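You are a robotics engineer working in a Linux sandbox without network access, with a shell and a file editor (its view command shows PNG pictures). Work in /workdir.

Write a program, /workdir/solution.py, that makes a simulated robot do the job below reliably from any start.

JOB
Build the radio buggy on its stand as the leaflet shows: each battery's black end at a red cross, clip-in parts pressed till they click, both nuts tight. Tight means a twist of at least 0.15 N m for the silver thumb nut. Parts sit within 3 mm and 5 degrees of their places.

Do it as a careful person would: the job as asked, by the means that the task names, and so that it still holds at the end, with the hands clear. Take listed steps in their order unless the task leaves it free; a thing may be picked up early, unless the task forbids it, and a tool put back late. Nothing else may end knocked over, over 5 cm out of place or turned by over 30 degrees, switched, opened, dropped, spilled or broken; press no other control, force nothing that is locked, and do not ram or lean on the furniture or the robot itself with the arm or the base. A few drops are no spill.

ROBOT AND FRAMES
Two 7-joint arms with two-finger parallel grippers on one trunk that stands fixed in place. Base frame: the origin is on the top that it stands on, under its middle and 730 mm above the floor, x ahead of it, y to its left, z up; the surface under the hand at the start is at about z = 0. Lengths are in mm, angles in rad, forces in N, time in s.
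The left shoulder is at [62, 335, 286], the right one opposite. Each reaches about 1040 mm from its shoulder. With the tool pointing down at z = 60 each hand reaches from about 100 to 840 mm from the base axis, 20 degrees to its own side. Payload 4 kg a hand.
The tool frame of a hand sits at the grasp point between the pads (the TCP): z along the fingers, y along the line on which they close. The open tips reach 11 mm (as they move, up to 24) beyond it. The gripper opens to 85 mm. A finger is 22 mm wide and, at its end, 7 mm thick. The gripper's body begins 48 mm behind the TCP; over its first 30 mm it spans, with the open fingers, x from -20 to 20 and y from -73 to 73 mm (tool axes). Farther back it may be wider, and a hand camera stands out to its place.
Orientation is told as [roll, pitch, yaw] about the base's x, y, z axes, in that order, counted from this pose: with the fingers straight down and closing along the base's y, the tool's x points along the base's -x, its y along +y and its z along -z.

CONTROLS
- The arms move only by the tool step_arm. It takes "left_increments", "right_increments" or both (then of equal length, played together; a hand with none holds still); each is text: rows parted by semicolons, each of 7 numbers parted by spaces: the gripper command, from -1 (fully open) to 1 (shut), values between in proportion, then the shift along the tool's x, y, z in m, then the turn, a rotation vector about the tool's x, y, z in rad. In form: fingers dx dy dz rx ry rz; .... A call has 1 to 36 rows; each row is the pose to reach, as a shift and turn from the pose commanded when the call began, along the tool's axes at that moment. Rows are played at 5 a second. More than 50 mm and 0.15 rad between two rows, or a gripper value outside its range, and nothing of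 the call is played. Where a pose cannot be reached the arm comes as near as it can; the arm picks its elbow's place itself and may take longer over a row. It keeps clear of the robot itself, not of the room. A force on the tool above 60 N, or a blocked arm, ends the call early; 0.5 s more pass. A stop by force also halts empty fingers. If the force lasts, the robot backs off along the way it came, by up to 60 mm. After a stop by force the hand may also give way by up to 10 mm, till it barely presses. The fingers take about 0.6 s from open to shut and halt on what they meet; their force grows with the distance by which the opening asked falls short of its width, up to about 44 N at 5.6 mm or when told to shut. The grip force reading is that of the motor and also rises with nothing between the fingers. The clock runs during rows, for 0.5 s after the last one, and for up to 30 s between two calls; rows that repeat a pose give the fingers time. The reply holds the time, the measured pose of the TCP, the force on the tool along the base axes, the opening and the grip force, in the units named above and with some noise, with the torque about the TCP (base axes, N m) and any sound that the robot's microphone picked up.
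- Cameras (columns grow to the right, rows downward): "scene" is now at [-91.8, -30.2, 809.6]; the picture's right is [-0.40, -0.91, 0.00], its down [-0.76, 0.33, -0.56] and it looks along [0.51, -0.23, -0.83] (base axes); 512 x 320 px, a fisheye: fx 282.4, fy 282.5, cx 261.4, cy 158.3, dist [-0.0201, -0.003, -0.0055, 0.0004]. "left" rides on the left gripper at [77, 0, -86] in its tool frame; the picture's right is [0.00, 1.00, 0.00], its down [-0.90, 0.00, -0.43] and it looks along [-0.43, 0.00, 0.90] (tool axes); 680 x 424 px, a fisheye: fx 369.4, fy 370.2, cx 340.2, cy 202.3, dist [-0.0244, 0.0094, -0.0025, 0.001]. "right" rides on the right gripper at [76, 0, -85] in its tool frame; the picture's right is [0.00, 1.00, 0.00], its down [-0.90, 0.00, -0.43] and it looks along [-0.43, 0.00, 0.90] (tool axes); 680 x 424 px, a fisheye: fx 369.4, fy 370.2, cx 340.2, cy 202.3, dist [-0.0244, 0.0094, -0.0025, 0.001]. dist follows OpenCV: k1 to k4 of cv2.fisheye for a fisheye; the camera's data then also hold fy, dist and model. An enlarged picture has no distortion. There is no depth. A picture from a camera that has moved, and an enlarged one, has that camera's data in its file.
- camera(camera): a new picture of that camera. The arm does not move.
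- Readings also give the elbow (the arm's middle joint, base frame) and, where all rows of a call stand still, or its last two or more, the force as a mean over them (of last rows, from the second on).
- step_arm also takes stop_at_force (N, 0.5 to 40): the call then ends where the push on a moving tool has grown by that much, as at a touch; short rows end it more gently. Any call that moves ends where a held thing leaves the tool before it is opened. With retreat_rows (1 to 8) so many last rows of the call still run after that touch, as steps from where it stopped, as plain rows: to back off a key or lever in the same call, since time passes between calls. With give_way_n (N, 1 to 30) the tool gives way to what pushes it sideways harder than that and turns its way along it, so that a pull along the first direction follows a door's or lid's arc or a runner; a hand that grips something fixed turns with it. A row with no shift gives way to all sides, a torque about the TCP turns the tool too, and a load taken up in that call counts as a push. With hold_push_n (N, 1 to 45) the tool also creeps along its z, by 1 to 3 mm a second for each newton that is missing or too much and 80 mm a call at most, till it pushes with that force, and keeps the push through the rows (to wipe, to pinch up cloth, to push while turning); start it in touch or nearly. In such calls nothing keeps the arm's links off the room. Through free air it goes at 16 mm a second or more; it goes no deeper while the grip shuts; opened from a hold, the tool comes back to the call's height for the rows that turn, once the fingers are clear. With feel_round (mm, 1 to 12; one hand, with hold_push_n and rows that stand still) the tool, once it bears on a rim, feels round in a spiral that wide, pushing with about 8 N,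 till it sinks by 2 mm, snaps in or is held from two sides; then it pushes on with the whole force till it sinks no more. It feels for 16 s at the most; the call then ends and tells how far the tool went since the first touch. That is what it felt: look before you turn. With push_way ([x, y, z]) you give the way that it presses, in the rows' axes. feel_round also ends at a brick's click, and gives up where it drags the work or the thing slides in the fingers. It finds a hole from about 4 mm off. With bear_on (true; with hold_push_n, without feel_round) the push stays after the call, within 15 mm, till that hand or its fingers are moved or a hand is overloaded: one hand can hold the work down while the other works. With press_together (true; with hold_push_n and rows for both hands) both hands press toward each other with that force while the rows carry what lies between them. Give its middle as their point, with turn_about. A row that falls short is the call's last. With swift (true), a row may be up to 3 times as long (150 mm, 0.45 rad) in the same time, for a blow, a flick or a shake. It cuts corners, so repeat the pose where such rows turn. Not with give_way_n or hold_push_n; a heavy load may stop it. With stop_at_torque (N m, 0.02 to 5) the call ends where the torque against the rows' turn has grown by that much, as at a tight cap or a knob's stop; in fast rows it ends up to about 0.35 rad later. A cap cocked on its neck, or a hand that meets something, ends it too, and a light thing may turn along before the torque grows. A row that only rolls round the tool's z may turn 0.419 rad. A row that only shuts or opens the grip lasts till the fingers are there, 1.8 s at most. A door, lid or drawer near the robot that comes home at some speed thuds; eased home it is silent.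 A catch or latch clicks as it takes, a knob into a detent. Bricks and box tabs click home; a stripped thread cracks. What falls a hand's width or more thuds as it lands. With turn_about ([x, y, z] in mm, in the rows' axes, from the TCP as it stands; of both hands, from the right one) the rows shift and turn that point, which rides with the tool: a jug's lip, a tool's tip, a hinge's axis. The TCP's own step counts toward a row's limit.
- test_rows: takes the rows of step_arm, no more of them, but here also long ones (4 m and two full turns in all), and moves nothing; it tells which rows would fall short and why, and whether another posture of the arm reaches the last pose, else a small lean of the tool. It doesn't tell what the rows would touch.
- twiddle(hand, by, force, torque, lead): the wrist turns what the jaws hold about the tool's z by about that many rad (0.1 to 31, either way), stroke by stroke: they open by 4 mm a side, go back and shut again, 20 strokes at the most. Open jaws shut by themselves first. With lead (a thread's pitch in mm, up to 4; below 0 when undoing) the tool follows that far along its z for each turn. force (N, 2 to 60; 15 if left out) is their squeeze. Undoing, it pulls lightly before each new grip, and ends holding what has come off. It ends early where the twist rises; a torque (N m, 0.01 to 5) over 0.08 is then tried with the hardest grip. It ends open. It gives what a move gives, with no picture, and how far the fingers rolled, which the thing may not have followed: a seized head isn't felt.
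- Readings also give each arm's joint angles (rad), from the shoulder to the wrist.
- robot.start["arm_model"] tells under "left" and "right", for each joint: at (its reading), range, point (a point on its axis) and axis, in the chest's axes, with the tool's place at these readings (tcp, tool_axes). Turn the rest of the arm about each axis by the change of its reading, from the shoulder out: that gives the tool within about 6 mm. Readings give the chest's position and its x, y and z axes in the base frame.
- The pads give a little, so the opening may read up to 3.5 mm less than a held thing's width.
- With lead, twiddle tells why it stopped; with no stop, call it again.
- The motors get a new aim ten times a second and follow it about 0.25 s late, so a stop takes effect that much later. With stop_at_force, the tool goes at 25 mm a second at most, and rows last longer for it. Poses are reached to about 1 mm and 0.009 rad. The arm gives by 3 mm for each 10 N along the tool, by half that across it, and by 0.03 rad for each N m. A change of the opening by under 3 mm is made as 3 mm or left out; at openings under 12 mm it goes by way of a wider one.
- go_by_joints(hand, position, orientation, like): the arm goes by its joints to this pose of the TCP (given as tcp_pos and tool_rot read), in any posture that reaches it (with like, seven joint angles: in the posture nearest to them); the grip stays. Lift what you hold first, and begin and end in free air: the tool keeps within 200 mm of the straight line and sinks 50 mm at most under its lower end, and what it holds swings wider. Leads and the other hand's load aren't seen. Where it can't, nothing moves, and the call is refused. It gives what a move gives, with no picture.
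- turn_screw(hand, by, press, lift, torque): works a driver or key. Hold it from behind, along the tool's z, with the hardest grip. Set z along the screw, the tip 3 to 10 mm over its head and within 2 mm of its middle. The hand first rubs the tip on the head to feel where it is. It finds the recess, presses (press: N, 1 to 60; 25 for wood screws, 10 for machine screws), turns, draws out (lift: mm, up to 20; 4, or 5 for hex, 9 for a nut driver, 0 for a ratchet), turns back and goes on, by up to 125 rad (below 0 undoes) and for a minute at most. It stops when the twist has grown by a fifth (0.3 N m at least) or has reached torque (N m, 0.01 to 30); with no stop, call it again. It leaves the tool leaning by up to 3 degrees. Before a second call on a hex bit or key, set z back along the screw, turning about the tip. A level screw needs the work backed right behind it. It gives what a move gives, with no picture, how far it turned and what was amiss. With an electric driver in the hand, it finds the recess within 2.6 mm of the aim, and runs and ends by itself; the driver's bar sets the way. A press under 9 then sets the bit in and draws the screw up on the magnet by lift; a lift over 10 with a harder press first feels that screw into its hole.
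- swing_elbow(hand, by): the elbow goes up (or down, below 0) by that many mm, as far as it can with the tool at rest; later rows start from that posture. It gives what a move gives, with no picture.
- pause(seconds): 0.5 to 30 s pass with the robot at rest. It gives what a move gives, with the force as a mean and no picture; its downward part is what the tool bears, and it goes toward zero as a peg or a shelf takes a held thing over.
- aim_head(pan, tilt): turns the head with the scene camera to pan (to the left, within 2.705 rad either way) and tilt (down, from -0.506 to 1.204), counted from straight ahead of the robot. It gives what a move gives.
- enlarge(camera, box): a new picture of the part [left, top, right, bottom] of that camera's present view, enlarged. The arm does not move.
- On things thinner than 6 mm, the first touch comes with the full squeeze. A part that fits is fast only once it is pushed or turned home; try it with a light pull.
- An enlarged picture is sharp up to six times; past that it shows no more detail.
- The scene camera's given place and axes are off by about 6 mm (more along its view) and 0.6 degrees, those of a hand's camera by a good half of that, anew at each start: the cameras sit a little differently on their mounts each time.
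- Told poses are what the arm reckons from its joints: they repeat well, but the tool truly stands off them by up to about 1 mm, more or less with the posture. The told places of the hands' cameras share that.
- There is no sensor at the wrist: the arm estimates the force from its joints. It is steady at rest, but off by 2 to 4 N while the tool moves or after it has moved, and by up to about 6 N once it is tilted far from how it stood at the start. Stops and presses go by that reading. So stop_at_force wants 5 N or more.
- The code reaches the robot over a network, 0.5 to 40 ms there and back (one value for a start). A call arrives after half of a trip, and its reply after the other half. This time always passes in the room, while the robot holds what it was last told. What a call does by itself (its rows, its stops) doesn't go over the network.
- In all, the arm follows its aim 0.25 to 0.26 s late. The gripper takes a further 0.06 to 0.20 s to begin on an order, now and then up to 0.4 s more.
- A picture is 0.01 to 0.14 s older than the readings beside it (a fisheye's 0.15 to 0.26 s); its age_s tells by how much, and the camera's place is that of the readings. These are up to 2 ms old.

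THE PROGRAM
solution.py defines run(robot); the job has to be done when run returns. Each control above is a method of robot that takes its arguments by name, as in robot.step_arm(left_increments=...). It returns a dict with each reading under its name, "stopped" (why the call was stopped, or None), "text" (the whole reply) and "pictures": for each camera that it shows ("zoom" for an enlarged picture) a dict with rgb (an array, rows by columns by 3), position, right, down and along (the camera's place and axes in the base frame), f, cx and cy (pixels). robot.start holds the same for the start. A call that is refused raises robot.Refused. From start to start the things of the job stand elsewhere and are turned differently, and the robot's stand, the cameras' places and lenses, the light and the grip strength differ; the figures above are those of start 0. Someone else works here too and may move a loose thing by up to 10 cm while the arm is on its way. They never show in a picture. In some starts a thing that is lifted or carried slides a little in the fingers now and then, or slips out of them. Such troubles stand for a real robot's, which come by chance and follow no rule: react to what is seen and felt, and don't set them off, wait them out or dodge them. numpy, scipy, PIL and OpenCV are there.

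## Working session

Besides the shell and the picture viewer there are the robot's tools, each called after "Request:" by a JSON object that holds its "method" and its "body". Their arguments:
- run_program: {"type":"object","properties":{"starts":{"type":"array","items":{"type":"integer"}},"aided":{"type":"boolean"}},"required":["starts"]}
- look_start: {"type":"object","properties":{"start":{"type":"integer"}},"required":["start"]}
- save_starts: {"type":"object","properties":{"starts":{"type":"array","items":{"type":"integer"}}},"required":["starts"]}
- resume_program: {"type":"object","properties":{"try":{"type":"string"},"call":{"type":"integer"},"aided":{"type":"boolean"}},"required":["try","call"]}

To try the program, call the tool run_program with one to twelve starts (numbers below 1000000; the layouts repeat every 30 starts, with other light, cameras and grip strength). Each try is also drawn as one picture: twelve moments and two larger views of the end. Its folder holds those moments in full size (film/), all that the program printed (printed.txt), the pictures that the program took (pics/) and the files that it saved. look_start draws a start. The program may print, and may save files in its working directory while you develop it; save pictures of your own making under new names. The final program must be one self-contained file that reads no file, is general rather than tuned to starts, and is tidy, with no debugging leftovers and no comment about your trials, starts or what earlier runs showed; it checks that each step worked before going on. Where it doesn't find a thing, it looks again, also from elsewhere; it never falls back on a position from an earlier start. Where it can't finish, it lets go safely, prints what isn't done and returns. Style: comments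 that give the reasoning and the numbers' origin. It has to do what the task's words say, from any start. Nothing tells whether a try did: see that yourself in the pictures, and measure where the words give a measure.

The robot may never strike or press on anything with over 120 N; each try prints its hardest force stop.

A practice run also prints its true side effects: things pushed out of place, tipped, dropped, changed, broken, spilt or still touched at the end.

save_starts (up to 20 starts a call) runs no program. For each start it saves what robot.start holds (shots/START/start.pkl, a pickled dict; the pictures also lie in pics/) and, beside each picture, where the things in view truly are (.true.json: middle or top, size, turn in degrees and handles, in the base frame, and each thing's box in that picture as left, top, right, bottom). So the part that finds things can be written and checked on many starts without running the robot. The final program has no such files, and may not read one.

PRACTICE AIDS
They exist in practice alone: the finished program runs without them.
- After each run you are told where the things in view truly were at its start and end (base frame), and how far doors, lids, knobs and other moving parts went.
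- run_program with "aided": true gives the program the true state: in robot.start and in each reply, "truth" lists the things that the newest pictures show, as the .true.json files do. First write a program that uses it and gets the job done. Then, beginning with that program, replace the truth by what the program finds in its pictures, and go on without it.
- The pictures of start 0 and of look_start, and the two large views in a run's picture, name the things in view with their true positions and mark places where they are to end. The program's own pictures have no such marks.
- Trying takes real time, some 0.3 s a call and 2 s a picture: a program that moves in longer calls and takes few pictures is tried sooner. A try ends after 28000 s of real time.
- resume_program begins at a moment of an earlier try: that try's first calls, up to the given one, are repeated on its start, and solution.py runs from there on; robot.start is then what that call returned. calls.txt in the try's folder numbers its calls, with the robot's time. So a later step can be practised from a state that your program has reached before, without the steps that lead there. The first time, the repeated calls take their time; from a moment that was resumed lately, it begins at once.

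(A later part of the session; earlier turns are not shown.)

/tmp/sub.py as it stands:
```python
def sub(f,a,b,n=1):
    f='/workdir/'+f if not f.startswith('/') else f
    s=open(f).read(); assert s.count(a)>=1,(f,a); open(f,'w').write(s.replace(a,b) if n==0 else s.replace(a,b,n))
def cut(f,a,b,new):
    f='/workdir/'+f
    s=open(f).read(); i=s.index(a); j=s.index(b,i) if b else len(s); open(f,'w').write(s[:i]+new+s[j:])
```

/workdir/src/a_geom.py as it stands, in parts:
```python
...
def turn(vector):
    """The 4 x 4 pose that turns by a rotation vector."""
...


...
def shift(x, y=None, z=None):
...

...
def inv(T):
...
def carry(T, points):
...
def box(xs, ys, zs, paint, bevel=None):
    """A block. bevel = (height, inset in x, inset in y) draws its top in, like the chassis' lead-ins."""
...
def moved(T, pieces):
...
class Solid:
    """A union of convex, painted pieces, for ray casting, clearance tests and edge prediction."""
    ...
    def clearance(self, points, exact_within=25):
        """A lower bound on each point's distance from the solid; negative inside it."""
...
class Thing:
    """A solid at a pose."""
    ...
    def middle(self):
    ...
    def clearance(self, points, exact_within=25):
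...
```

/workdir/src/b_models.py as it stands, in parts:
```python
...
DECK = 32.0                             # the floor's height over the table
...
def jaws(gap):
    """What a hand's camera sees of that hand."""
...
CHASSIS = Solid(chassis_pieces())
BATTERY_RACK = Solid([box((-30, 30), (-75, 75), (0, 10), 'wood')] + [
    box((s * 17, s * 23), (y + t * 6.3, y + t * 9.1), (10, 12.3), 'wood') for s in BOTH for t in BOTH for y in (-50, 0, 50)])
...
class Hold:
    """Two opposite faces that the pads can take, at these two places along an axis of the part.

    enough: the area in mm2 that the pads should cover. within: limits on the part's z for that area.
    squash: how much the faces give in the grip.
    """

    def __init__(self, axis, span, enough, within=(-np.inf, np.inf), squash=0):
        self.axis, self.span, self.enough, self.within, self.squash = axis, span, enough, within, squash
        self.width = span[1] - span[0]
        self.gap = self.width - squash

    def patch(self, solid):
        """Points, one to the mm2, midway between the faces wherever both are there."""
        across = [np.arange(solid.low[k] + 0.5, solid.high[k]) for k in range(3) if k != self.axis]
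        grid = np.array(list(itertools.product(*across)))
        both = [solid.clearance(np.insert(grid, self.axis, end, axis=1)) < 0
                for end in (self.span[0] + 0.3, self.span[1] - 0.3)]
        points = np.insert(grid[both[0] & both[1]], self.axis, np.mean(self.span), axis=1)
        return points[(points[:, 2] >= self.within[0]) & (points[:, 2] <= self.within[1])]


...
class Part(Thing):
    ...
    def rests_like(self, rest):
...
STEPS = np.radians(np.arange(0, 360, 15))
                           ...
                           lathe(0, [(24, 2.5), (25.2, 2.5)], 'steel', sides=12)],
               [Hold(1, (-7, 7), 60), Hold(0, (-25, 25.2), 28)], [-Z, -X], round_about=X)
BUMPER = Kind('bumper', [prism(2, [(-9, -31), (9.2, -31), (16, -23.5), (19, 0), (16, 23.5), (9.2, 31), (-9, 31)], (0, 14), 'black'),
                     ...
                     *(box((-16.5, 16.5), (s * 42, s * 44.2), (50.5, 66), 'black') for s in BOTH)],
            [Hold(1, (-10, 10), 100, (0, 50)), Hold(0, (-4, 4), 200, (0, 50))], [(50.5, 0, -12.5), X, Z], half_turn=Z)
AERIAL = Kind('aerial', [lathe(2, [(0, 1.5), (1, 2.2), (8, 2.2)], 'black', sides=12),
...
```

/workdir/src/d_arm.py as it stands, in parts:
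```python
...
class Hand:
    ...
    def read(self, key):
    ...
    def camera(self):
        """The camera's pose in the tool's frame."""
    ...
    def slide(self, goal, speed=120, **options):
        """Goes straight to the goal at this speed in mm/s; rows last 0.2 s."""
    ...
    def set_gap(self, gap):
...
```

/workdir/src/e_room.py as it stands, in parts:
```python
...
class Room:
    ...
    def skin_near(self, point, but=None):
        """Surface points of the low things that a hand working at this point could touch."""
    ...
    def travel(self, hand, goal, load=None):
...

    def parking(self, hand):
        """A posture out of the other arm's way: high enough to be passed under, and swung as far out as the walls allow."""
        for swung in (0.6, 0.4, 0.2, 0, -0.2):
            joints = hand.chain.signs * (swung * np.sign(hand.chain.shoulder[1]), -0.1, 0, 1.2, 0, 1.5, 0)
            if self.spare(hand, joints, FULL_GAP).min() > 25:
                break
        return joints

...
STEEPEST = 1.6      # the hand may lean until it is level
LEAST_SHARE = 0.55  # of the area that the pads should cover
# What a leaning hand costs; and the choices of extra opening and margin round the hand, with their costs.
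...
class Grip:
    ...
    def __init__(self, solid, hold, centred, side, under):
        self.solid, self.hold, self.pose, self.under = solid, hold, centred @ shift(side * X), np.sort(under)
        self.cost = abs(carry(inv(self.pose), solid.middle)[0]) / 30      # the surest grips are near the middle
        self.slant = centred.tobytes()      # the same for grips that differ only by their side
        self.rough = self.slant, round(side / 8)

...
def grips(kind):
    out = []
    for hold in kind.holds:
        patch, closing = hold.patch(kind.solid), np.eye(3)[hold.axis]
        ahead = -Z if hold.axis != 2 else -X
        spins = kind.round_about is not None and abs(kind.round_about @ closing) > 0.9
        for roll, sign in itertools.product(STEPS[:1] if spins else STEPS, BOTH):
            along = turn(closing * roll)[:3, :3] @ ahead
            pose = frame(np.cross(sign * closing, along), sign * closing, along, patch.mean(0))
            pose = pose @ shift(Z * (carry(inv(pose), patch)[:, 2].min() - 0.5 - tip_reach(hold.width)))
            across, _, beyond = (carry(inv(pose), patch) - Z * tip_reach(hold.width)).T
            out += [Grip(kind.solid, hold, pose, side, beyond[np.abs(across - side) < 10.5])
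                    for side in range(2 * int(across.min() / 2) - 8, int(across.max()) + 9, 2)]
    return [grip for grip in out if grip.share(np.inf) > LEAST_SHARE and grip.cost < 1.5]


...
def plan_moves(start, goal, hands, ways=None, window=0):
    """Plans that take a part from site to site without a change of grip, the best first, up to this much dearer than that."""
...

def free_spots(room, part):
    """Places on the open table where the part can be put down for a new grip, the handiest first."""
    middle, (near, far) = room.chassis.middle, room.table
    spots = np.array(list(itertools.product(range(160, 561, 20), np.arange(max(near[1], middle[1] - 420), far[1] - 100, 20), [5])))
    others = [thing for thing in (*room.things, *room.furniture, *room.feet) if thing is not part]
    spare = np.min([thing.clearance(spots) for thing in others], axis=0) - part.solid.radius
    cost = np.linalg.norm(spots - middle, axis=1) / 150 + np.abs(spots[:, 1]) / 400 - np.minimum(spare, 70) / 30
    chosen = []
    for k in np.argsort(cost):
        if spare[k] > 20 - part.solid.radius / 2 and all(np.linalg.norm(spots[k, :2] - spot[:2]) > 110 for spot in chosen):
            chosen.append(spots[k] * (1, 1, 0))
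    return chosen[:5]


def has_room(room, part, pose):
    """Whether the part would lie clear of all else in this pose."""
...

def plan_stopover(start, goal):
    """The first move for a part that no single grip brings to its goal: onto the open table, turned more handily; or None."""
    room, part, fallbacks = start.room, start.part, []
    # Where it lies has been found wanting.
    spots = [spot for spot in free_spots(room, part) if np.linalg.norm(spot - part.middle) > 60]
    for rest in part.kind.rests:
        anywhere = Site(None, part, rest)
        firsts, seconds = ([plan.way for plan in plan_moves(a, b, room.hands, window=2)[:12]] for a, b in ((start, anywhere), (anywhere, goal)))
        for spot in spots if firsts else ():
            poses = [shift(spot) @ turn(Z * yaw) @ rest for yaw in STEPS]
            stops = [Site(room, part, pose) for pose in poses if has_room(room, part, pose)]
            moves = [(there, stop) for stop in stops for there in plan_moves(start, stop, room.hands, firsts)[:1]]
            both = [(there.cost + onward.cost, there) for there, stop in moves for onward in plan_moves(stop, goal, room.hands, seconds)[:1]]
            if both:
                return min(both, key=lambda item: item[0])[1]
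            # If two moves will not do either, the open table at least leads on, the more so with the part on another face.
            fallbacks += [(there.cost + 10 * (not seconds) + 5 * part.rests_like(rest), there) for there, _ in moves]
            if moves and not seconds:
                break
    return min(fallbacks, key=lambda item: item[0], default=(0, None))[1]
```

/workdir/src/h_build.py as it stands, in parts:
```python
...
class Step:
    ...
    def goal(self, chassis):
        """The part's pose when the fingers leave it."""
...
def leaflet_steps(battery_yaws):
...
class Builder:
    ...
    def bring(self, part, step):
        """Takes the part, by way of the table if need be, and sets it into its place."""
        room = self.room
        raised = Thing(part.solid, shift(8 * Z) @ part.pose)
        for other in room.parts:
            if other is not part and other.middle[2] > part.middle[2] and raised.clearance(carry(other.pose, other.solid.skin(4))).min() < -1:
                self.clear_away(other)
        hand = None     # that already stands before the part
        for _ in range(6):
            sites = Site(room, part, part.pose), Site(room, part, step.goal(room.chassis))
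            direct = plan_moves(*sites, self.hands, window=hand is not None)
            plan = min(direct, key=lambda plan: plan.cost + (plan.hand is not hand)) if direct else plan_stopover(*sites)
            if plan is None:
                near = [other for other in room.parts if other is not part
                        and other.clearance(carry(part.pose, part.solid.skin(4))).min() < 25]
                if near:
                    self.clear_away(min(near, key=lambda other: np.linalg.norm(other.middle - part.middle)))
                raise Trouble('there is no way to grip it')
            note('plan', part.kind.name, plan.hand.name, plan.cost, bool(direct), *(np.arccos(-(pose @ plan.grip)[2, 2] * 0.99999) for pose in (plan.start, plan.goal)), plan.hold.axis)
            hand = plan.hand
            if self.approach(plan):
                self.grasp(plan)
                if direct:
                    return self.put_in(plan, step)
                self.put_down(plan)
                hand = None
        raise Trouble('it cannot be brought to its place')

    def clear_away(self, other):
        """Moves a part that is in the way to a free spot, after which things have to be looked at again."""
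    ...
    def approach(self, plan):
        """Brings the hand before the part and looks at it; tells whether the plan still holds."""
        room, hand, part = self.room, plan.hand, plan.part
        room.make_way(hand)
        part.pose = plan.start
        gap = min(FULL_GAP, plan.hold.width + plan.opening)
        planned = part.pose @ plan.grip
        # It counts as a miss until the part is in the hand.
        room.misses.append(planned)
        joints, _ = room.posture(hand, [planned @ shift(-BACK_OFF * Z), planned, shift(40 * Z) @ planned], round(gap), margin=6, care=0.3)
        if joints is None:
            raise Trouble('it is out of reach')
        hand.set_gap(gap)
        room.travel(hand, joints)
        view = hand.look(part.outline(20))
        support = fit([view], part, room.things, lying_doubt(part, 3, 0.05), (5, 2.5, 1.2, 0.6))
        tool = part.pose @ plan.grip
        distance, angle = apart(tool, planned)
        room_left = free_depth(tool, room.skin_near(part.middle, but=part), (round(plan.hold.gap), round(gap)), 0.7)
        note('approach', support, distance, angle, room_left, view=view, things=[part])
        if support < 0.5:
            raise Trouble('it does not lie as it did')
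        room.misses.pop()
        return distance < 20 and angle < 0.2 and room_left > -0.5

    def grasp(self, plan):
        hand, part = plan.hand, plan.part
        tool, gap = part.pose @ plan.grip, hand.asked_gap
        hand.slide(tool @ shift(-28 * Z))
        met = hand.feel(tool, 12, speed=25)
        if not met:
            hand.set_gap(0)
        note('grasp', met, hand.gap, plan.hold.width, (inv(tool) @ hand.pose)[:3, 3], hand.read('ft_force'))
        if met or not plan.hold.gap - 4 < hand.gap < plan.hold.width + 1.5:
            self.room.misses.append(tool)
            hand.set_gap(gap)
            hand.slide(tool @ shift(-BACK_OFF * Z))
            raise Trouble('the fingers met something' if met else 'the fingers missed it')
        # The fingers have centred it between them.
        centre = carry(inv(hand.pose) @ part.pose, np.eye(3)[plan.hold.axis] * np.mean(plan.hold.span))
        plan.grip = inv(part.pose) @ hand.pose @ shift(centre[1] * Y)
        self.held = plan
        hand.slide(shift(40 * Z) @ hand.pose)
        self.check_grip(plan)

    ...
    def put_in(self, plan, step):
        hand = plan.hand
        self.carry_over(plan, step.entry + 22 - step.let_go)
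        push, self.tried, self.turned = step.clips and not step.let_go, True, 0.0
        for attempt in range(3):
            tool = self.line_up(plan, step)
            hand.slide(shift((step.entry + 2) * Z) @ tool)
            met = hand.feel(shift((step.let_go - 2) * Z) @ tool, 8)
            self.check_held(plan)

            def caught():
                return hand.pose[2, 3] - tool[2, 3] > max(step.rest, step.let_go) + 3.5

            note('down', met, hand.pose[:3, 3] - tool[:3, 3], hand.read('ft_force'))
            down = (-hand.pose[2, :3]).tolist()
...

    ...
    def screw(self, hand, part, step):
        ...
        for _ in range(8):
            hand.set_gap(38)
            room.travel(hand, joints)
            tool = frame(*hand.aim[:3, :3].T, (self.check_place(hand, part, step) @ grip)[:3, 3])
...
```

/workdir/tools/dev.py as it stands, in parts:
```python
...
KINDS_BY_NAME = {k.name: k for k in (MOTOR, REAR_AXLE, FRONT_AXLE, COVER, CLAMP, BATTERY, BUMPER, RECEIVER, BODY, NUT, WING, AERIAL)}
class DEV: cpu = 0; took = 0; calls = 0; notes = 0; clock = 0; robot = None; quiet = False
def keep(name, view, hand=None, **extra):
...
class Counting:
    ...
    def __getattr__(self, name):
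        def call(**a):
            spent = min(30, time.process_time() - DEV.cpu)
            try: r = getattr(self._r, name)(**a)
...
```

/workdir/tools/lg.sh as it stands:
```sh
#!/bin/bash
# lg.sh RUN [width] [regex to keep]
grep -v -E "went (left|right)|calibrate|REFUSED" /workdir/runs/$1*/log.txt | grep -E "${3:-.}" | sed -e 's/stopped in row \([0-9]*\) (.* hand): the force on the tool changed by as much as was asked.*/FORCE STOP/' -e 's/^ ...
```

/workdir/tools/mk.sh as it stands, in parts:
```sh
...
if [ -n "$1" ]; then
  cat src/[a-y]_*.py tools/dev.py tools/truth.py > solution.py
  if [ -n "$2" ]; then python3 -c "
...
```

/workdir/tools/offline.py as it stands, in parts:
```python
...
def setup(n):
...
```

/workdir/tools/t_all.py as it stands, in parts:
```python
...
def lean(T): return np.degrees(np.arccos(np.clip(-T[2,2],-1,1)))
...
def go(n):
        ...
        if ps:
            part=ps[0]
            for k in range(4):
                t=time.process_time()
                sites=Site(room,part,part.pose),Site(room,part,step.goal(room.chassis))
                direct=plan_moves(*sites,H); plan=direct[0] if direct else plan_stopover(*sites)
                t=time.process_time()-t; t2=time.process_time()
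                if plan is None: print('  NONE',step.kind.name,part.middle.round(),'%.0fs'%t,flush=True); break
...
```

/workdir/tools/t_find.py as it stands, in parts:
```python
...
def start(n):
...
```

```bash
cd /workdir && python3 - <<'E'
exec(open('/tmp/sub.py').read())
f='src/e_room.py'
cut(f,'def plan_stopover',None,'''def plan_stopover(start, goal):
    """The first of two moves to the goal: onto the open table, turned more handily; or None. Its cost is that of both."""
    room, part, found = start.room, start.part, []
    # Where it lies has been found wanting.
    spots = [spot for spot in free_spots(room, part) if np.linalg.norm(spot - part.middle) > 60]
    for rest in part.kind.rests:
        anywhere = Site(None, part, rest)
        firsts, seconds = ([plan.way for plan in plan_moves(a, b, room.hands, window=2)[:12]] for a, b in ((start, anywhere), (anywhere, goal)))
        for spot in spots if firsts else ():
            poses = [shift(spot) @ turn(Z * yaw) @ rest for yaw in STEPS]
            for stop in (Site(room, part, pose) for pose in poses if has_room(room, part, pose)):
                for there in plan_moves(start, stop, room.hands, firsts)[:1]:
                    onward = plan_moves(stop, goal, room.hands, seconds)
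                    # If two moves will not do either, the open table at least leads on, the more so with the part on another face.
                    there.cost += REGRIP + (onward[0].cost if onward else 30 + 10 * (not seconds) + 5 * part.rests_like(rest))
                    found.append(there)
            if any(plan.cost < 7 for plan in found):
                return min(found, key=lambda plan: plan.cost)
    return min(found, key=lambda plan: plan.cost, default=None)


def plan_next(room, part, goal, hand=None):
    """The next move on the part's way to its goal, or None; and whether it ends there. hand: one that is already at the part."""
    sites = Site(room, part, part.pose), Site(room, part, goal)
    direct = plan_moves(*sites, room.hands, window=hand is not None)
    plans = direct if direct and direct[0].cost < 2 * REGRIP else [*direct, plan_stopover(*sites)]
    plan = min(filter(None, plans), key=lambda plan: plan.cost + (plan.hand is not hand), default=None)
    return plan, plan in direct
''')
sub(f,'''LEAST_SHARE = 0.55''','''REGRIP = 2          # what it costs to put a part down and take it again; an easy grip costs about 0, a hard one 3
LEAST_SHARE = 0.55''')
f='src/h_build.py'
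cut(f,'            sites = Site(room, part, part.pose)','            if plan is None:\n                near','''            plan, direct = plan_next(room, part, step.goal(room.chassis), hand)
''')
sub(f,'bool(direct)','direct')
f='tools/t_all.py'
cut(f,'                sites=Site','                t=time.process_time()-t;','                plan,direct=plan_next(room,part,step.goal(room.chassis))\n')
E
export OMP_NUM_THREADS=1; (timeout 575 python3 tools/t_all.py 0 1 2 3 5 6 > /tmp/a1.txt 2>&1 &  timeout 575 python3 tools/t_all.py 7 9 10 12 13 14 > /tmp/a2.txt 2>&1; wait); cat /tmp/a1.txt /tmp/a2.txt
```

```text
== layout 0 [ 310. -150.   32.] 15
  motor         [392. 183.] right STOP   cost 5.6 ax 1 lean  0  0 route (3, 2)  12s 1s
  motor         [180. -70.] right direct cost 3.5 ax 1 lean 60 30 route (5, 1)  3s 1s
== layout 1 [310.   0.  32.] 15
  motor         [236. 431.] right STOP   cost 5.3 ax 1 lean 15 15 route (1, 3)  9s 0s
  motor         [420.   0.] right direct cost 3.1 ax 1 lean 45 45 route (1, 4)  3s 1s
  wing          [ 525. -399.] right STOP   cost 5.1 ax 1 lean  0  1 route (1, 3)  14s 1s
  wing          [160.   0.] left  direct cost 3.1 ax 1 lean  1 75 route (1, 3)  2s 1s
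== layout 2 [ 310. -150.   32.] 15
  motor         [  97. -107.] left  STOP   cost 5.6 ax 1 lean  0  0 route (1, 4)  12s 0s
  motor         [ 420. -170.] right direct cost 3.5 ax 1 lean 60 30 route (1, 3)  4s 1s
== layout 3 [310.  50.  32.] 15
  battery       [619. 310.] left  STOP   cost 5.2 ax 1 lean 15 15 route (1, 4)  72s 0s
  battery       [160. 150.] right direct cost 0.1 ax 1 lean  0  0 route (1, 3)  0s 0s
  wing          [ 443. -353.] right STOP   cost 4.0 ax 1 lean  8  1 route (1, 4)  15s 1s
  wing          [160.  10.] left  direct cost 1.9 ax 1 lean 16 60 route (1, 3)  0s 1s
== layout 5 [ 310. -150.   32.] 15
  motor         [408. 324.] left  STOP   cost 5.5 ax 1 lean  0  0 route (1, 3)  10s 1s
  motor         [ 180. -150.] right direct cost 3.4 ax 1 lean 60 30 route (2, 3)  4s 4s
== layout 6 [ 310. -150.   32.] 15
== layout 7 [310.  50.  32.] 15
  wing          [ 543. -335.] right STOP   cost 3.9 ax 1 lean  0  1 route (1, 1)  13s 0s
  wing          [500.  30.] left  direct cost 1.9 ax 1 lean 16 60 route (1, 4)  0s 1s
== layout 9 [310.  50.  32.] 15
  motor         [385. 440.] left  STOP   cost 5.4 ax 1 lean  0  0 route (1, 3)  9s 0s
  motor         [180.  90.] left  direct cost 3.1 ax 1 lean 45 45 route (1, 2)  3s 0s
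  bumper        [413. -25.] right STOP   cost 2.4 ax 0 lean  0  0 route (1, 1)  12s 0s
  bumper        [480.  10.] right direct cost 0.2 ax 1 lean  0  0 route (1, 3)  0s 0s
  wing          [ 486. -353.] right STOP   cost 4.0 ax 1 lean  8  1 route (1, 1)  12s 0s
  wing          [500.  30.] left  direct cost 1.9 ax 1 lean 16 60 route (1, 4)  0s 1s
== layout 10 [ 310. -150.   32.] 15
  motor         [ 74. 225.] right STOP   cost 5.9 ax 2 lean 15 15 route (1, 4)  10s 0s
  motor         [ 180. -110.] right direct cost 3.4 ax 1 lean 60 30 route (5, 3)  4s 2s
  wing          [ 379. -546.] right STOP   cost 3.6 ax 1 lean  0  1 route (1, 1)  12s 0s
  wing          [ 500. -110.] right direct cost 1.6 ax 1 lean 31 45 route (1, 3)  0s 1s
== layout 12 [ 310. -150.   32.] 15
  motor         [383. 294.] left  STOP   cost 5.5 ax 1 lean  0  0 route (1, 3)  9s 1s
  motor         [ 180. -150.] right direct cost 3.4 ax 1 lean 60 30 route (2, 3)  4s 3s
== layout 13 [ 310. -150.   32.] 15
  motor         [402. 298.] left  STOP   cost 5.6 ax 1 lean  0  0 route (1, 1)  13s 0s
  motor         [380. -30.] left  direct cost 3.5 ax 1 lean 60 30 route (4, 4)  4s 1s
  gearbox cover [ 99. -48.] left  STOP   cost 3.4 ax 1 lean 15 15 route (1, 1)  29s 0s
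  gearbox cover [160.  10.] left  direct cost 0.7 ax 0 lean  0  0 route (1, 2)  1s 0s
  NONE wing [ 251. -238.   12.] 18s
== layout 14 [ 310. -150.   32.] 15
  motor         [188. 355.] right direct cost 4.2 ax 1 lean 60 30 route (3, 4)  20s 2s
```

```bash
cd /workdir && tools/lg.sh 035_start18 200 | awk '/CHECKPOINT 0/{f=1} f' | head -40; grep -n "" runs/035_start18/calls.txt 2>/dev/null | sed -n 118,130p | cut -c1-250
```

```text
 CHECKPOINT 0 call 74 cpu 87 mem 399
77 inspect motor motor(151,-42,7)0.92
77 plan motor left 0.03 False 0.00 0.00 1
81 approach 0.90 4.01 0.00 2.16
84 grasp False 34.10 34.00 [0.11 -0.05 0.41] [1.8 0.1 0.4]
86 in hand [0.89 0.94 0.95 0.95] [-0.31 0.36 0.11] [-0.01 0.39 0.14]
88 in hand [0.95 0.94 0.94 0.94] [0. 0. 0.] [0. -0. 0.]
92 plan motor left 4.45 True 1.05 0.53 1
97 approach 0.95 1.16 0.00 -0.22
100 grasp False 34.10 34.00 [-0.14 -0.09 0.13] [0.7 -0.5 1.7]
102 in hand [0.84 0.96 0.96 0.96] [0.35 0.45 -0.07] [-0.13 0.08 0.48]
107 in hand [0.9 0.9 0.9 0.73] [0. 0. 0.] [-0. 0. -0.]
107 buggy 0.79 [0.42 -0.65 0.23] 0.57
107 line up [1.31 0.8 12.35] [0.18 -0.08 -0.65]
109 down False [0.21 -0.1 0.85] [2.2 1.8 5.6]
110 <step_arm> heard: snap
110 pushed [0.41 -1. -2.45] [-0.3 5.2 25.7]
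112 <step_arm> heard: pop
114 buggy 0.85 [0.73 -0.3 -0.29] 0.58
114 placed 0.94 [0.24 0.09 0.11] 0.97 1.20
118 <step_arm> FORCE STOP
119 pressed 27 [2.46 -10.34 12.03] [1.1 4. 28.5]
120 <step_arm> stopped in row 3 (left hand): the held thing left the tool; the commanded pose is now the measured one
121 buggy 0.44 [-0.9 -1.51 -0.] 0.28
121 placed 0.75 [-0.63 0.97 1.55] 0.82 1.20
125 <step_arm> FORCE STOP
126 <step_arm> heard: snap
126 pressed 40 [0.76 -4.04 0.03] [-3.5 4.1 38.7]
127 <step_arm> stops so far: 1, the hardest at 60 N | stopped in row 2 (left hand): the force on the tool passed its limit at 60 N (the readings are from after the stop); the commanded pose is now the
128 buggy 0.82 [0.41 -0.35 0.05] -0.01
128 placed 0.96 [-0.18 0.22 0.01] 0.96 0
129 <pause> stops so far: 1, the hardest at 60 N
 CHECKPOINT 1 call 129 cpu 119 mem 578
130 <go_by_joints> stops so far: 1, the hardest at 60 N
131 <go_by_joints> stops so far: 1, the hardest at 60 N
132 <step_arm> stops so far: 1, the hardest at 60 N
133 inspect rear axle rear(266,44,23)0.78 battery(295,125,6)0.78
133 plan rear axle right 1.51 True 0.00 0.00 0
134 <go_by_joints> stops so far: 1, the hardest at 60 N
135 <step_arm> stops so far: 1, the hardest at 60 N
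118:118 343.1 s step_arm
119:119 345.6 s step_arm
120:120 346.5 s step_arm
121:121 346.6 s enlarge
122:122 348.0 s go_by_joints
123:123 348.9 s step_arm
124:124 349.7 s go_by_joints
125:125 351.6 s step_arm
126:126 354.2 s step_arm
127:127 355.1 s step_arm
128:128 355.1 s enlarge
129:129 356.4 s pause
130:130 357.5 s go_by_joints
```

```bash
cd /workdir && cat > solution.py <<'E'
import cv2
def run(robot):
    r = robot.start
    for k in ('tcp_pos','tool_rot','ft_force','wrist_torque','finger_gap','joint angles','elbow'): print(k, r['left_'+k])
    print(r['right_tcp_pos'], r['right_elbow'])
    robot.camera(camera='left'); robot.camera(camera='scene')
    r = robot.step_arm(left_increments=';'.join(['1 0 0 0 0 0 0']*10), hold_push_n=27)
    for k in ('tcp_pos','tool_rot','ft_force','wrist_torque','finger_gap','joint angles','elbow'): print(k, r['left_'+k])
    robot.camera(camera='left')
E
```

```text
(no output)
```

Request:
{"method": "resume_program", "body": {"try": "035_start18", "call": 118}}

```text
start 18: the program ran to its end; ended at 345 s after 4 calls; force stops 0; side effects: buggy chassis is still touched; picture: runs/036_start18/film.png
truly, at the start (base frame, mm): geared rear axle middle [267.0, 45.0, 24.0], turned -91.0 degrees; plain front axle middle [279.0, 200.0, 24.0], turned -95.0 degrees; buggy body middle [211.0, -474.0, 16.0], turned -69.0 degrees; toy motor middle [152.0, -46.0, 8.0], turned 70.0 degrees; gearbox cover middle [348.0, 281.0, 14.0], turned -107.0 degrees; axle clamp middle [48.0, 161.0, 11.0], turned 165.0 degrees; orange battery middle [409.0, 237.0, 7.0], turned 27.0 degrees; orange battery middle [295.0, 126.0, 7.0], turned -38.0 degrees; orange battery middle [440.0, 8.0, 7.0], turned -109.0 degrees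; radio receiver middle [371.0, -122.0, 9.0], turned -52.0 degrees; buggy bumper middle [475.0, -526.0, 7.0], turned 7.0 degrees; silver thumb nut middle [347.0, -307.0, 14.0], turned -22.0 degrees; silver thumb nut middle [545.0, -386.0, 14.0], turned -29.0 degrees; buggy aerial middle [400.0, -445.0, 58.0], turned -90.0 degrees; buggy wing middle [376.0, -244.0, 12.0], turned -76.0 degrees; buggy leaflet middle [552.0, -124.0, 133.0], turned -90.0 degrees
truly, at the end (base frame, mm): geared rear axle middle [267.0, 45.0, 24.0], turned -91.0 degrees; plain front axle middle [279.0, 200.0, 24.0], turned -95.0 degrees; buggy body middle [211.0, -474.0, 16.0], turned -69.0 degrees; toy motor middle [260.0, -84.0, 51.0], turned -90.0 degrees; gearbox cover middle [348.0, 281.0, 14.0], turned -107.0 degrees; axle clamp middle [48.0, 161.0, 11.0], turned 165.0 degrees; orange battery middle [409.0, 237.0, 7.0], turned 27.0 degrees; orange battery middle [295.0, 126.0, 7.0], turned -38.0 degrees; orange battery middle [440.0, 8.0, 7.0], turned -109.0 degrees; radio receiver middle [371.0, -122.0, 9.0], turned -52.0 degrees; buggy bumper middle [475.0, -526.0, 7.0], turned 7.0 degrees; silver thumb nut middle [347.0, -307.0, 14.0], turned -22.0 degrees; silver thumb nut middle [545.0, -386.0, 14.0], turned -29.0 degrees; buggy aerial middle [400.0, -445.0, 58.0], turned -90.0 degrees; buggy wing middle [376.0, -244.0, 12.0], turned -76.0 degrees; buggy chassis middle [263.0, -150.0, 58.0], turned -90.0 degrees
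tcp_pos [253.5, -91.4, 97.3]
tool_rot [0.016, 0.024, 2.077]
ft_force [0.1, -1.3, -0.2]
wrist_torque [0.11, 0.39, -0.04]
finger_gap 4.8
joint angles [1.114, 0.6, -0.021, 1.775, -0.003, 0.74, -0.063]
elbow [170.0, 119.1, 633.0]
[340.4, -479.0, 269.9] [84.0, -345.0, 705.9]
tcp_pos [258.3, -93.8, 92.1]
tool_rot [0.012, 0.049, 2.084]
ft_force [2.1, -0.4, 0.6]
wrist_torque [0.15, 0.5, -0.02]
finger_gap 0.0
joint angles [1.112, 0.604, -0.019, 1.792, 0.002, 0.695, -0.07]
elbow [170.9, 118.0, 631.8]
```

```bash
cd /workdir && ls runs/036_start18/pics runs/036_start18/film; sed -n 112,119p runs/035_start18/calls.txt; python3 -c "
import cv2,glob,numpy as np
fs=sorted(glob.glob('runs/036_start18/pics/*.png')); print(fs)
ims=[cv2.resize(cv2.imread(f),(680,424)) for f in fs][-3:]
import os
ims+= [cv2.resize(cv2.imread(f),(680,424)) for f in sorted(glob.glob('runs/036_start18/film/*'))[-1:]]
cv2.imwrite('view/a.png',np.vstack([np.hstack(ims[:2]),np.hstack(ims[2:4])]))"
```

```text
runs/036_start18/film:
00_0s.png
01_23s.png
02_40s.png
03_57s.png
04_72s.png
05_101s.png
06_136s.png
07_195s.png
08_223s.png
09_287s.png
10_324s.png
11_345s.png

runs/036_start18/pics:
146_left.json
146_left.png
147_scene.json
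147_scene.png
149_left.json
149_left.png
112 333.6 s step_arm
113 335.1 s step_arm
114 335.1 s enlarge
115 336.5 s go_by_joints
116 337.9 s step_arm
117 341.0 s go_by_joints
118 343.1 s step_arm
119 345.6 s step_arm
['runs/036_start18/pics/146_left.png', 'runs/036_start18/pics/147_scene.png', 'runs/036_start18/pics/149_left.png']
```

View /workdir/view/a.png

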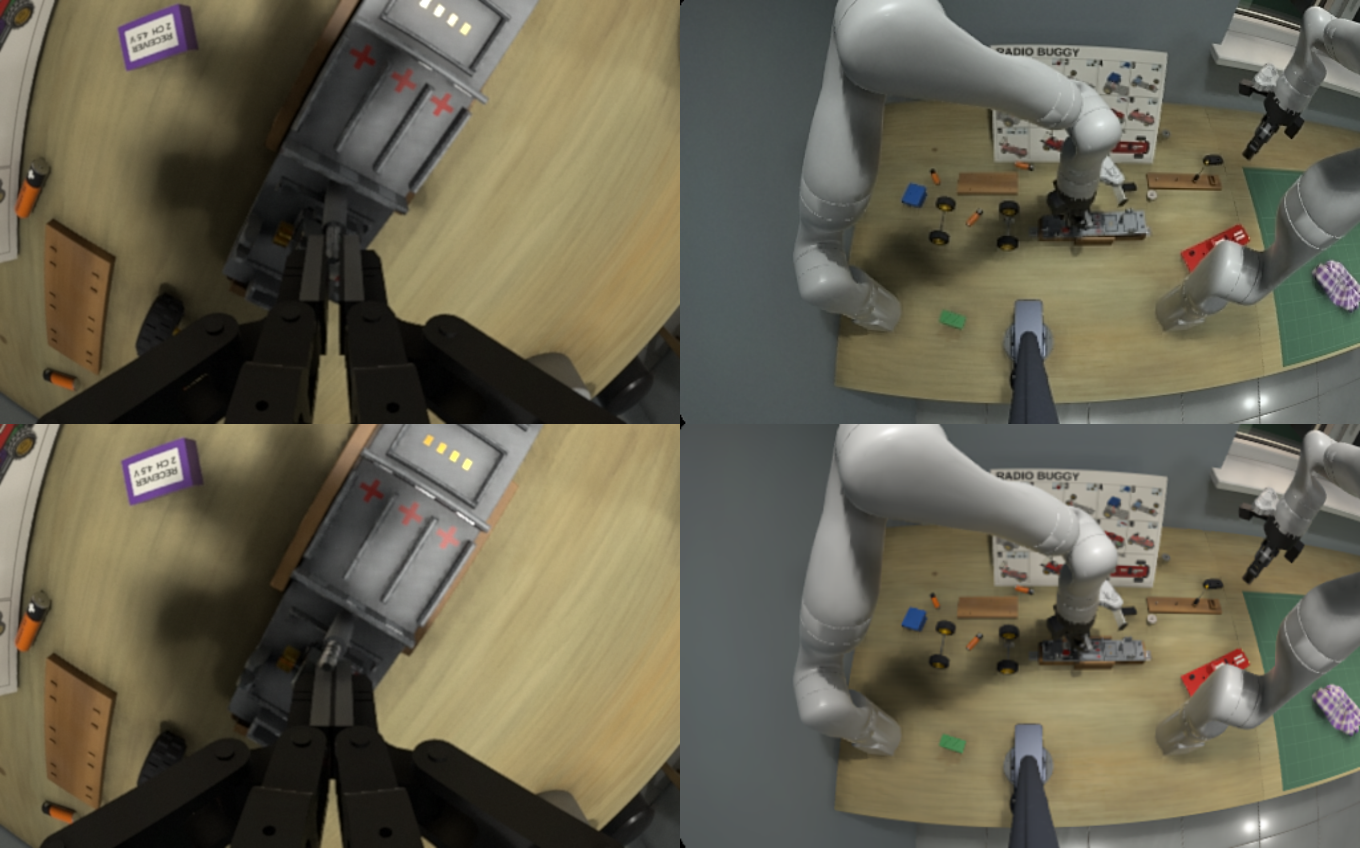

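```bash
cd /workdir && python3 - <<'E'
exec(open('/tmp/sub.py').read())
f='src/e_room.py'
sub(f,'''    def parking(self, hand):''','''    def set_gap(self, hand, gap):
        """Opens or shuts empty jaws, after rising to where they have room for that and would not pinch anything."""
        near = self.skin_near(hand.pose[:3, 3])
        for rise in range(0, 121, 20):
            points = carry(inv(shift(rise * Z) @ hand.pose), near)
            if all(jaws(round(g)).clearance(points).min(initial=np.inf) > 4 for g in np.linspace(hand.gap, gap, 6)):
                break
        if rise:
            hand.slide(shift(rise * Z) @ hand.aim)
        hand.set_gap(gap)

    def parking(self, hand):''')
f='src/h_build.py'
sub(f,'''        hand.set_gap(gap)
        room.travel(hand, joints)
        view''','''        room.set_gap(hand, gap)
        room.travel(hand, joints)
        view''')
sub(f,'''        hand.set_gap(0)
        room.travel(hand, joints)''','''        room.set_gap(hand, 0)
        room.travel(hand, joints)''')
sub(f,'''            hand.set_gap(38)
''','''            room.set_gap(hand, 38)
''')
cut(f,'        raised = Thing(part.solid','        hand = None     #','''        raised, fitted = Thing(part.solid, shift(8 * Z) @ part.pose), Thing(part.solid, room.chassis.pose @ step.place)
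        # In the way is what lies on it, and what it would come down on or shut in, as the wheels stand out over the table.
        for other in room.parts:
            skin = carry(other.pose, other.solid.skin(4))
            on_top = other.middle[2] > part.middle[2] and raised.clearance(skin).min() < -1
            if other is not part and (on_top or fitted.clearance(skin, 40).min() < 30):
                self.clear_away(other)
''')
f='tools/t_all.py'
sub(f,'''            for k in range(4):
''','''            for other in room.parts:
                if other is not part and Thing(part.solid, room.chassis.pose@step.place).clearance(carry(other.pose, other.solid.skin(4)),40).min()<30:
                    t=time.process_time(); st=next(s for s in leaflet_steps([0,0,0]) if s.kind is other.kind)
                    plan=plan_stopover(Site(room,other,other.pose),Site(room,other,st.goal(room.chassis)))
                    print('  CLEAR',other.kind.name,other.middle[:2].round(),'for',step.kind.name,plan and (plan.cost,plan.goal[:2,3]),'%.0fs'%(time.process_time()-t))
                    if plan: other.pose=plan.goal
            for k in range(4):
''')
E
export OMP_NUM_THREADS=1; (timeout 575 python3 tools/t_all.py 13 15 16 19 18 > /tmp/a1.txt 2>&1 &  timeout 575 python3 tools/t_all.py 6 8 14 17 9 > /tmp/a2.txt 2>&1; wait); cat /tmp/a1.txt; grep -E '==|CLEAR|NO|wing' /tmp/a2.txt
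```

```text
== layout 13 [ 310. -150.   32.] 15
  motor         [402. 298.] left  STOP   cost 5.6 ax 1 lean  0  0 route (1, 1)  16s 0s
  motor         [380. -30.] left  direct cost 3.5 ax 1 lean 60 30 route (4, 4)  4s 1s
  CLEAR receiver [221. -98.] for rear axle (np.float64(2.0420387704854117), array([ 420., -150.])) 13s
  gearbox cover [ 99. -48.] left  STOP   cost 3.3 ax 1 lean 15 15 route (1, 1)  27s 0s
  gearbox cover [160. -90.] right direct cost 0.7 ax 0 lean  0  0 route (1, 2)  1s 0s
  CLEAR wing [ 251. -238.] for front axle (np.float64(3.665928886498373), array([ 160.  , -122.03])) 11s
== layout 15 [ 310. -150.   32.] 15
  motor         [ 89. 191.] right STOP   cost 5.9 ax 1 lean  0  0 route (1, 3)  14s 0s
  motor         [ 420. -170.] right direct cost 3.7 ax 1 lean 60 30 route (3, 4)  4s 1s
  CLEAR battery [406. -70.] for rear axle (np.float64(2.0620278609018365), array([ 220.03, -169.9 ])) 39s
  CLEAR thumb nut [ 379. -230.] for front axle (np.float64(2.0654554260107085), array([220.,  90.])) 21s
== layout 16 [310.  50.  32.] 15
  motor         [193.  83.] right STOP   cost 5.1 ax 1 lean  0  0 route (1, 3)  11s 0s
  motor         [420. -30.] right direct cost 3.1 ax 1 lean 45 45 route (1, 4)  3s 0s
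== layout 19 [310.  50.  32.] 15
  motor         [128. 104.] right STOP   cost 5.2 ax 1 lean  0  0 route (1, 1)  12s 0s
  motor         [180.  10.] left  direct cost 3.1 ax 1 lean 45 45 route (1, 2)  3s 1s
  CLEAR battery [404. 163.] for rear axle (np.float64(2.0840178883438703), array([179.95,  10.09])) 34s
  CLEAR thumb nut [392. -61.] for front axle (np.float64(2.1035416804028206), array([440., -10.])) 19s
  bumper        [ 279. -352.] right STOP   cost 2.8 ax 1 lean 15 15 route (1, 4)  11s 0s
  bumper        [160.  10.] left  direct cost 0.2 ax 1 lean  0  0 route (1, 3)  0s 0s
== layout 18 [ 260. -150.   32.] 15
== layout 6 [ 310. -150.   32.] 15
  CLEAR axle clamp [402. -40.] for rear axle (np.float64(2.0289066298139584), array([ 420., -110.])) 16s
  CLEAR thumb nut [ 383. -265.] for front axle (np.float64(2.0693469903841235), array([160., -90.])) 19s
== layout 8 [310.  50.  32.] 15
  CLEAR battery [392. 167.] for rear axle (np.float64(2.2957712988413195), array([179.93,  30.07])) 38s
  wing          [ 387. -346.] right STOP   cost 4.0 ax 1 lean  0  1 route (1, 4)  15s 1s
  wing          [160.  10.] left  direct cost 1.9 ax 1 lean 16 60 route (1, 3)  0s 2s
== layout 14 [ 310. -150.   32.] 15
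  CLEAR thumb nut [ 386. -234.] for front axle (np.float64(2.0863118516628814), array([160., -90.])) 20s
== layout 17 [ 210. -150.   32.] 15
```

```bash
cd /workdir && python3 - <<'E'
exec(open('/tmp/sub.py').read())
f='src/e_room.py'
cut(f,'def free_spots','def plan_stopover','''def obstacles(room, part):
    """What a part that is put down has to keep away from: that includes where the wheels will be."""
    return [thing for thing in (*room.things, *room.furniture, *room.feet, Thing(BUILDING_SPACE, room.chassis.pose)) if thing is not part]


def free_spots(room, part):
    """Places on the open table where the part can be put down for a new grip, the handiest first."""
    middle, (near, far) = room.chassis.middle, room.table
    spots = np.array(list(itertools.product(range(160, 561, 20), np.arange(max(near[1], middle[1] - 420), far[1] - 100, 20), [5])))
    spare = np.min([thing.clearance(spots) for thing in obstacles(room, part)], axis=0) - part.solid.radius
    cost = np.linalg.norm(spots - middle, axis=1) / 150 + np.abs(spots[:, 1]) / 400 - np.minimum(spare, 70) / 30
    chosen = []
    for k in np.argsort(cost):
        if spare[k] > 20 - part.solid.radius / 2 and all(np.linalg.norm(spots[k, :2] - spot[:2]) > 110 for spot in chosen):
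            chosen.append(spots[k] * (1, 1, 0))
    return chosen[:5]


def has_room(room, part, pose):
    """Whether the part would lie clear of all else in this pose."""
    skin = carry(pose, part.solid.skin(8))
    return all(thing.clearance(skin).min() > 15 for thing in obstacles(room, part))


''')
sub('src/b_models.py','''BATTERY_RACK = ''','''BUILDING_SPACE = Solid([box((-125, 125), (-70, 70), (-DECK, 0), 'table')])
BATTERY_RACK = ''')
E
cat > tools/t_grid.py <<'E'
exec(open('/workdir/tools/t_all.py').read().split("ALL=")[0])
for dx in map(int,sys.argv[1:]):
  for yc in (-200,-150,-100,-50,0,50,100):
    room,H=setup(0); room.parts=[]
    for t in (*room.things,*room.furniture[1:]): t.pose=shift(dx,yc+150,0)@t.pose
    for h in H: h.resting=room.parking(h)
    out=[]; t=time.process_time()
    for step in leaflet_steps([0,np.pi,0]):
        part=Part(step.kind,step.kind.rests[0])
        ps=plan_moves(Site(None,part,part.pose),Site(room,part,step.goal(room.chassis)),H)
        if not ps: out.append('NONE-'+step.kind.name)
        elif ps[0].cost>2.2: out.append('%s %.1f %s %.0f'%(step.kind.name,ps[0].cost,ps[0].hand.name[0],lean(ps[0].goal@ps[0].grip)))
        room.chassis=Thing(Solid(room.chassis.solid.pieces+moved(step.place,step.kind.solid.pieces)),room.chassis.pose)
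    print(dx,yc,out,'%.0fs'%(time.process_time()-t),flush=True)
E
export OMP_NUM_THREADS=1; (timeout 575 python3 tools/t_grid.py -100 0 > /tmp/a1.txt 2>&1 &  timeout 575 python3 tools/t_grid.py -50 50 > /tmp/a2.txt 2>&1; wait); cat /tmp/a1.txt /tmp/a2.txt
```

```text
-100 -200 ['motor 3.2 l 30'] 68s
-100 -150 ['motor 3.2 l 30'] 59s
-100 -100 ['motor 3.2 l 30'] 57s
-100 -50 ['motor 3.2 l 30'] 57s
-100 0 ['motor 3.2 l 30', 'NONE-wing'] 64s
-100 50 ['motor 3.2 l 30', 'wing 5.7 l 90'] 61s
-100 100 ['motor 3.1 r 45', 'wing 3.3 l 75'] 62s
0 -200 ['motor 3.2 l 30'] 57s
0 -150 ['motor 3.2 l 30'] 62s
-50 -200 ['motor 3.2 l 30'] 65s
-50 -150 ['motor 3.2 l 30'] 58s
-50 -100 ['motor 3.2 l 30'] 57s
-50 -50 ['motor 3.2 l 30', 'wing 5.2 l 90'] 61s
-50 0 ['motor 3.2 l 30', 'wing 5.6 l 90'] 57s
-50 50 ['motor 3.1 r 45', 'wing 3.1 l 75'] 59s
-50 100 ['motor 3.1 r 45', 'wing 3.1 l 75'] 60s
50 -200 ['motor 3.2 r 30'] 54s
50 -150 ['motor 3.2 l 30'] 62s
```

```bash
cd /workdir && python3 - <<'E'
exec(open('/tmp/sub.py').read())
f='src/b_models.py'
sub(f,'''    squash: how much the faces give in the grip.
''','''    squash: how much the faces give in the grip. firm: false for a last resort, by which the part cannot be pushed home.
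''')
sub(f,'within=(-np.inf, np.inf), squash=0):','within=(-np.inf, np.inf), squash=0, firm=True):')
sub(f,'''self.within, self.squash = axis, span, enough, within, squash
''','''self.within, self.squash, self.firm = axis, span, enough, within, squash, firm
''')
sub(f,'''        self.gap = self.width - squash
''','''        self.gap = self.width - squash
        self.least_gap = max(self.gap - 4, self.gap / 3)      # the pads give by up to 3.5 mm; below this they are empty
''')
sub(f,'Hold(0, (-25, 25.2), 28)]','Hold(0, (-25, 25.2), 17, firm=False)]')
sub(f,'''            [Hold(1, (-10, 10), 100, (0, 50)), Hold(0, (-4, 4), 200, (0, 50))], [(50.5, 0, -12.5), X, Z], half_turn=Z)''',
'''            [Hold(1, (-10, 10), 100, (0, 50)), Hold(0, (-4, 4), 200, (0, 50)), Hold(1, (42, 44.2), 90, firm=False)],
            [(50.5, 0, -12.5), X, Z], half_turn=Z)''')
f='src/h_build.py'
sub(f,'plan.hold.gap - 4','plan.hold.least_gap',0)
sub(f,'step.clips and not step.let_go, True','step.clips and plan.hold.firm and not step.let_go, True')
f='src/e_room.py'
sub(f,'''        self.cost = abs(carry(inv(self.pose), solid.middle)[0]) / 30      # the surest grips are near the middle
''','''        self.off_middle = abs(carry(inv(self.pose), solid.middle)[0])
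        self.cost = self.off_middle / 30 + 3 * (not hold.firm)
''')
sub(f,'grip.cost < 1.5]','grip.off_middle < 45]')
E
sed -i 's/for yc in (-200,-150,-100,-50,0,50,100)/for yc in (-50,0,50)/; s/^        ps=plan_moves.*/        ps=plan_moves(Site(None,part,part.pose),Site(room,part,step.goal(room.chassis)),H) if step.kind is WING else [type("a",(),dict(cost=0))]/; s/ps\[0\].cost,ps\[0\].hand.name\[0\],/ps[0].cost,ps[0].hand.name[0]+str(ps[0].hold.firm),/' tools/t_grid.py; OMP_NUM_THREADS=1 python3 tools/t_grid.py -100 -50 0
```

```text
-100 -50 [] 7s
-100 0 ['wing 4.8 lFalse 0'] 11s
-100 50 ['wing 4.8 lFalse 0'] 10s
-50 -50 ['wing 4.8 lFalse 0'] 10s
-50 0 ['wing 4.8 lFalse 0'] 10s
-50 50 ['wing 3.1 lTrue 75'] 8s
0 -50 ['wing 3.1 lTrue 75'] 8s
0 0 ['wing 3.1 lTrue 75'] 8s
0 50 [] 7s
```

```bash
cd /workdir && python3 - <<'E'
exec(open('/tmp/sub.py').read())
sub('tools/dev.py','''            spent = min(30''','''            if time.time() - DEV.born > 3600: raise RuntimeError('dev time limit')
            spent = min(30''')
sub('tools/dev.py','class DEV: cpu = 0;','class DEV: born = time.time(); cpu = 0;')
E
tools/mk.sh tools/main_dev.py
```

```text
(no output)
```

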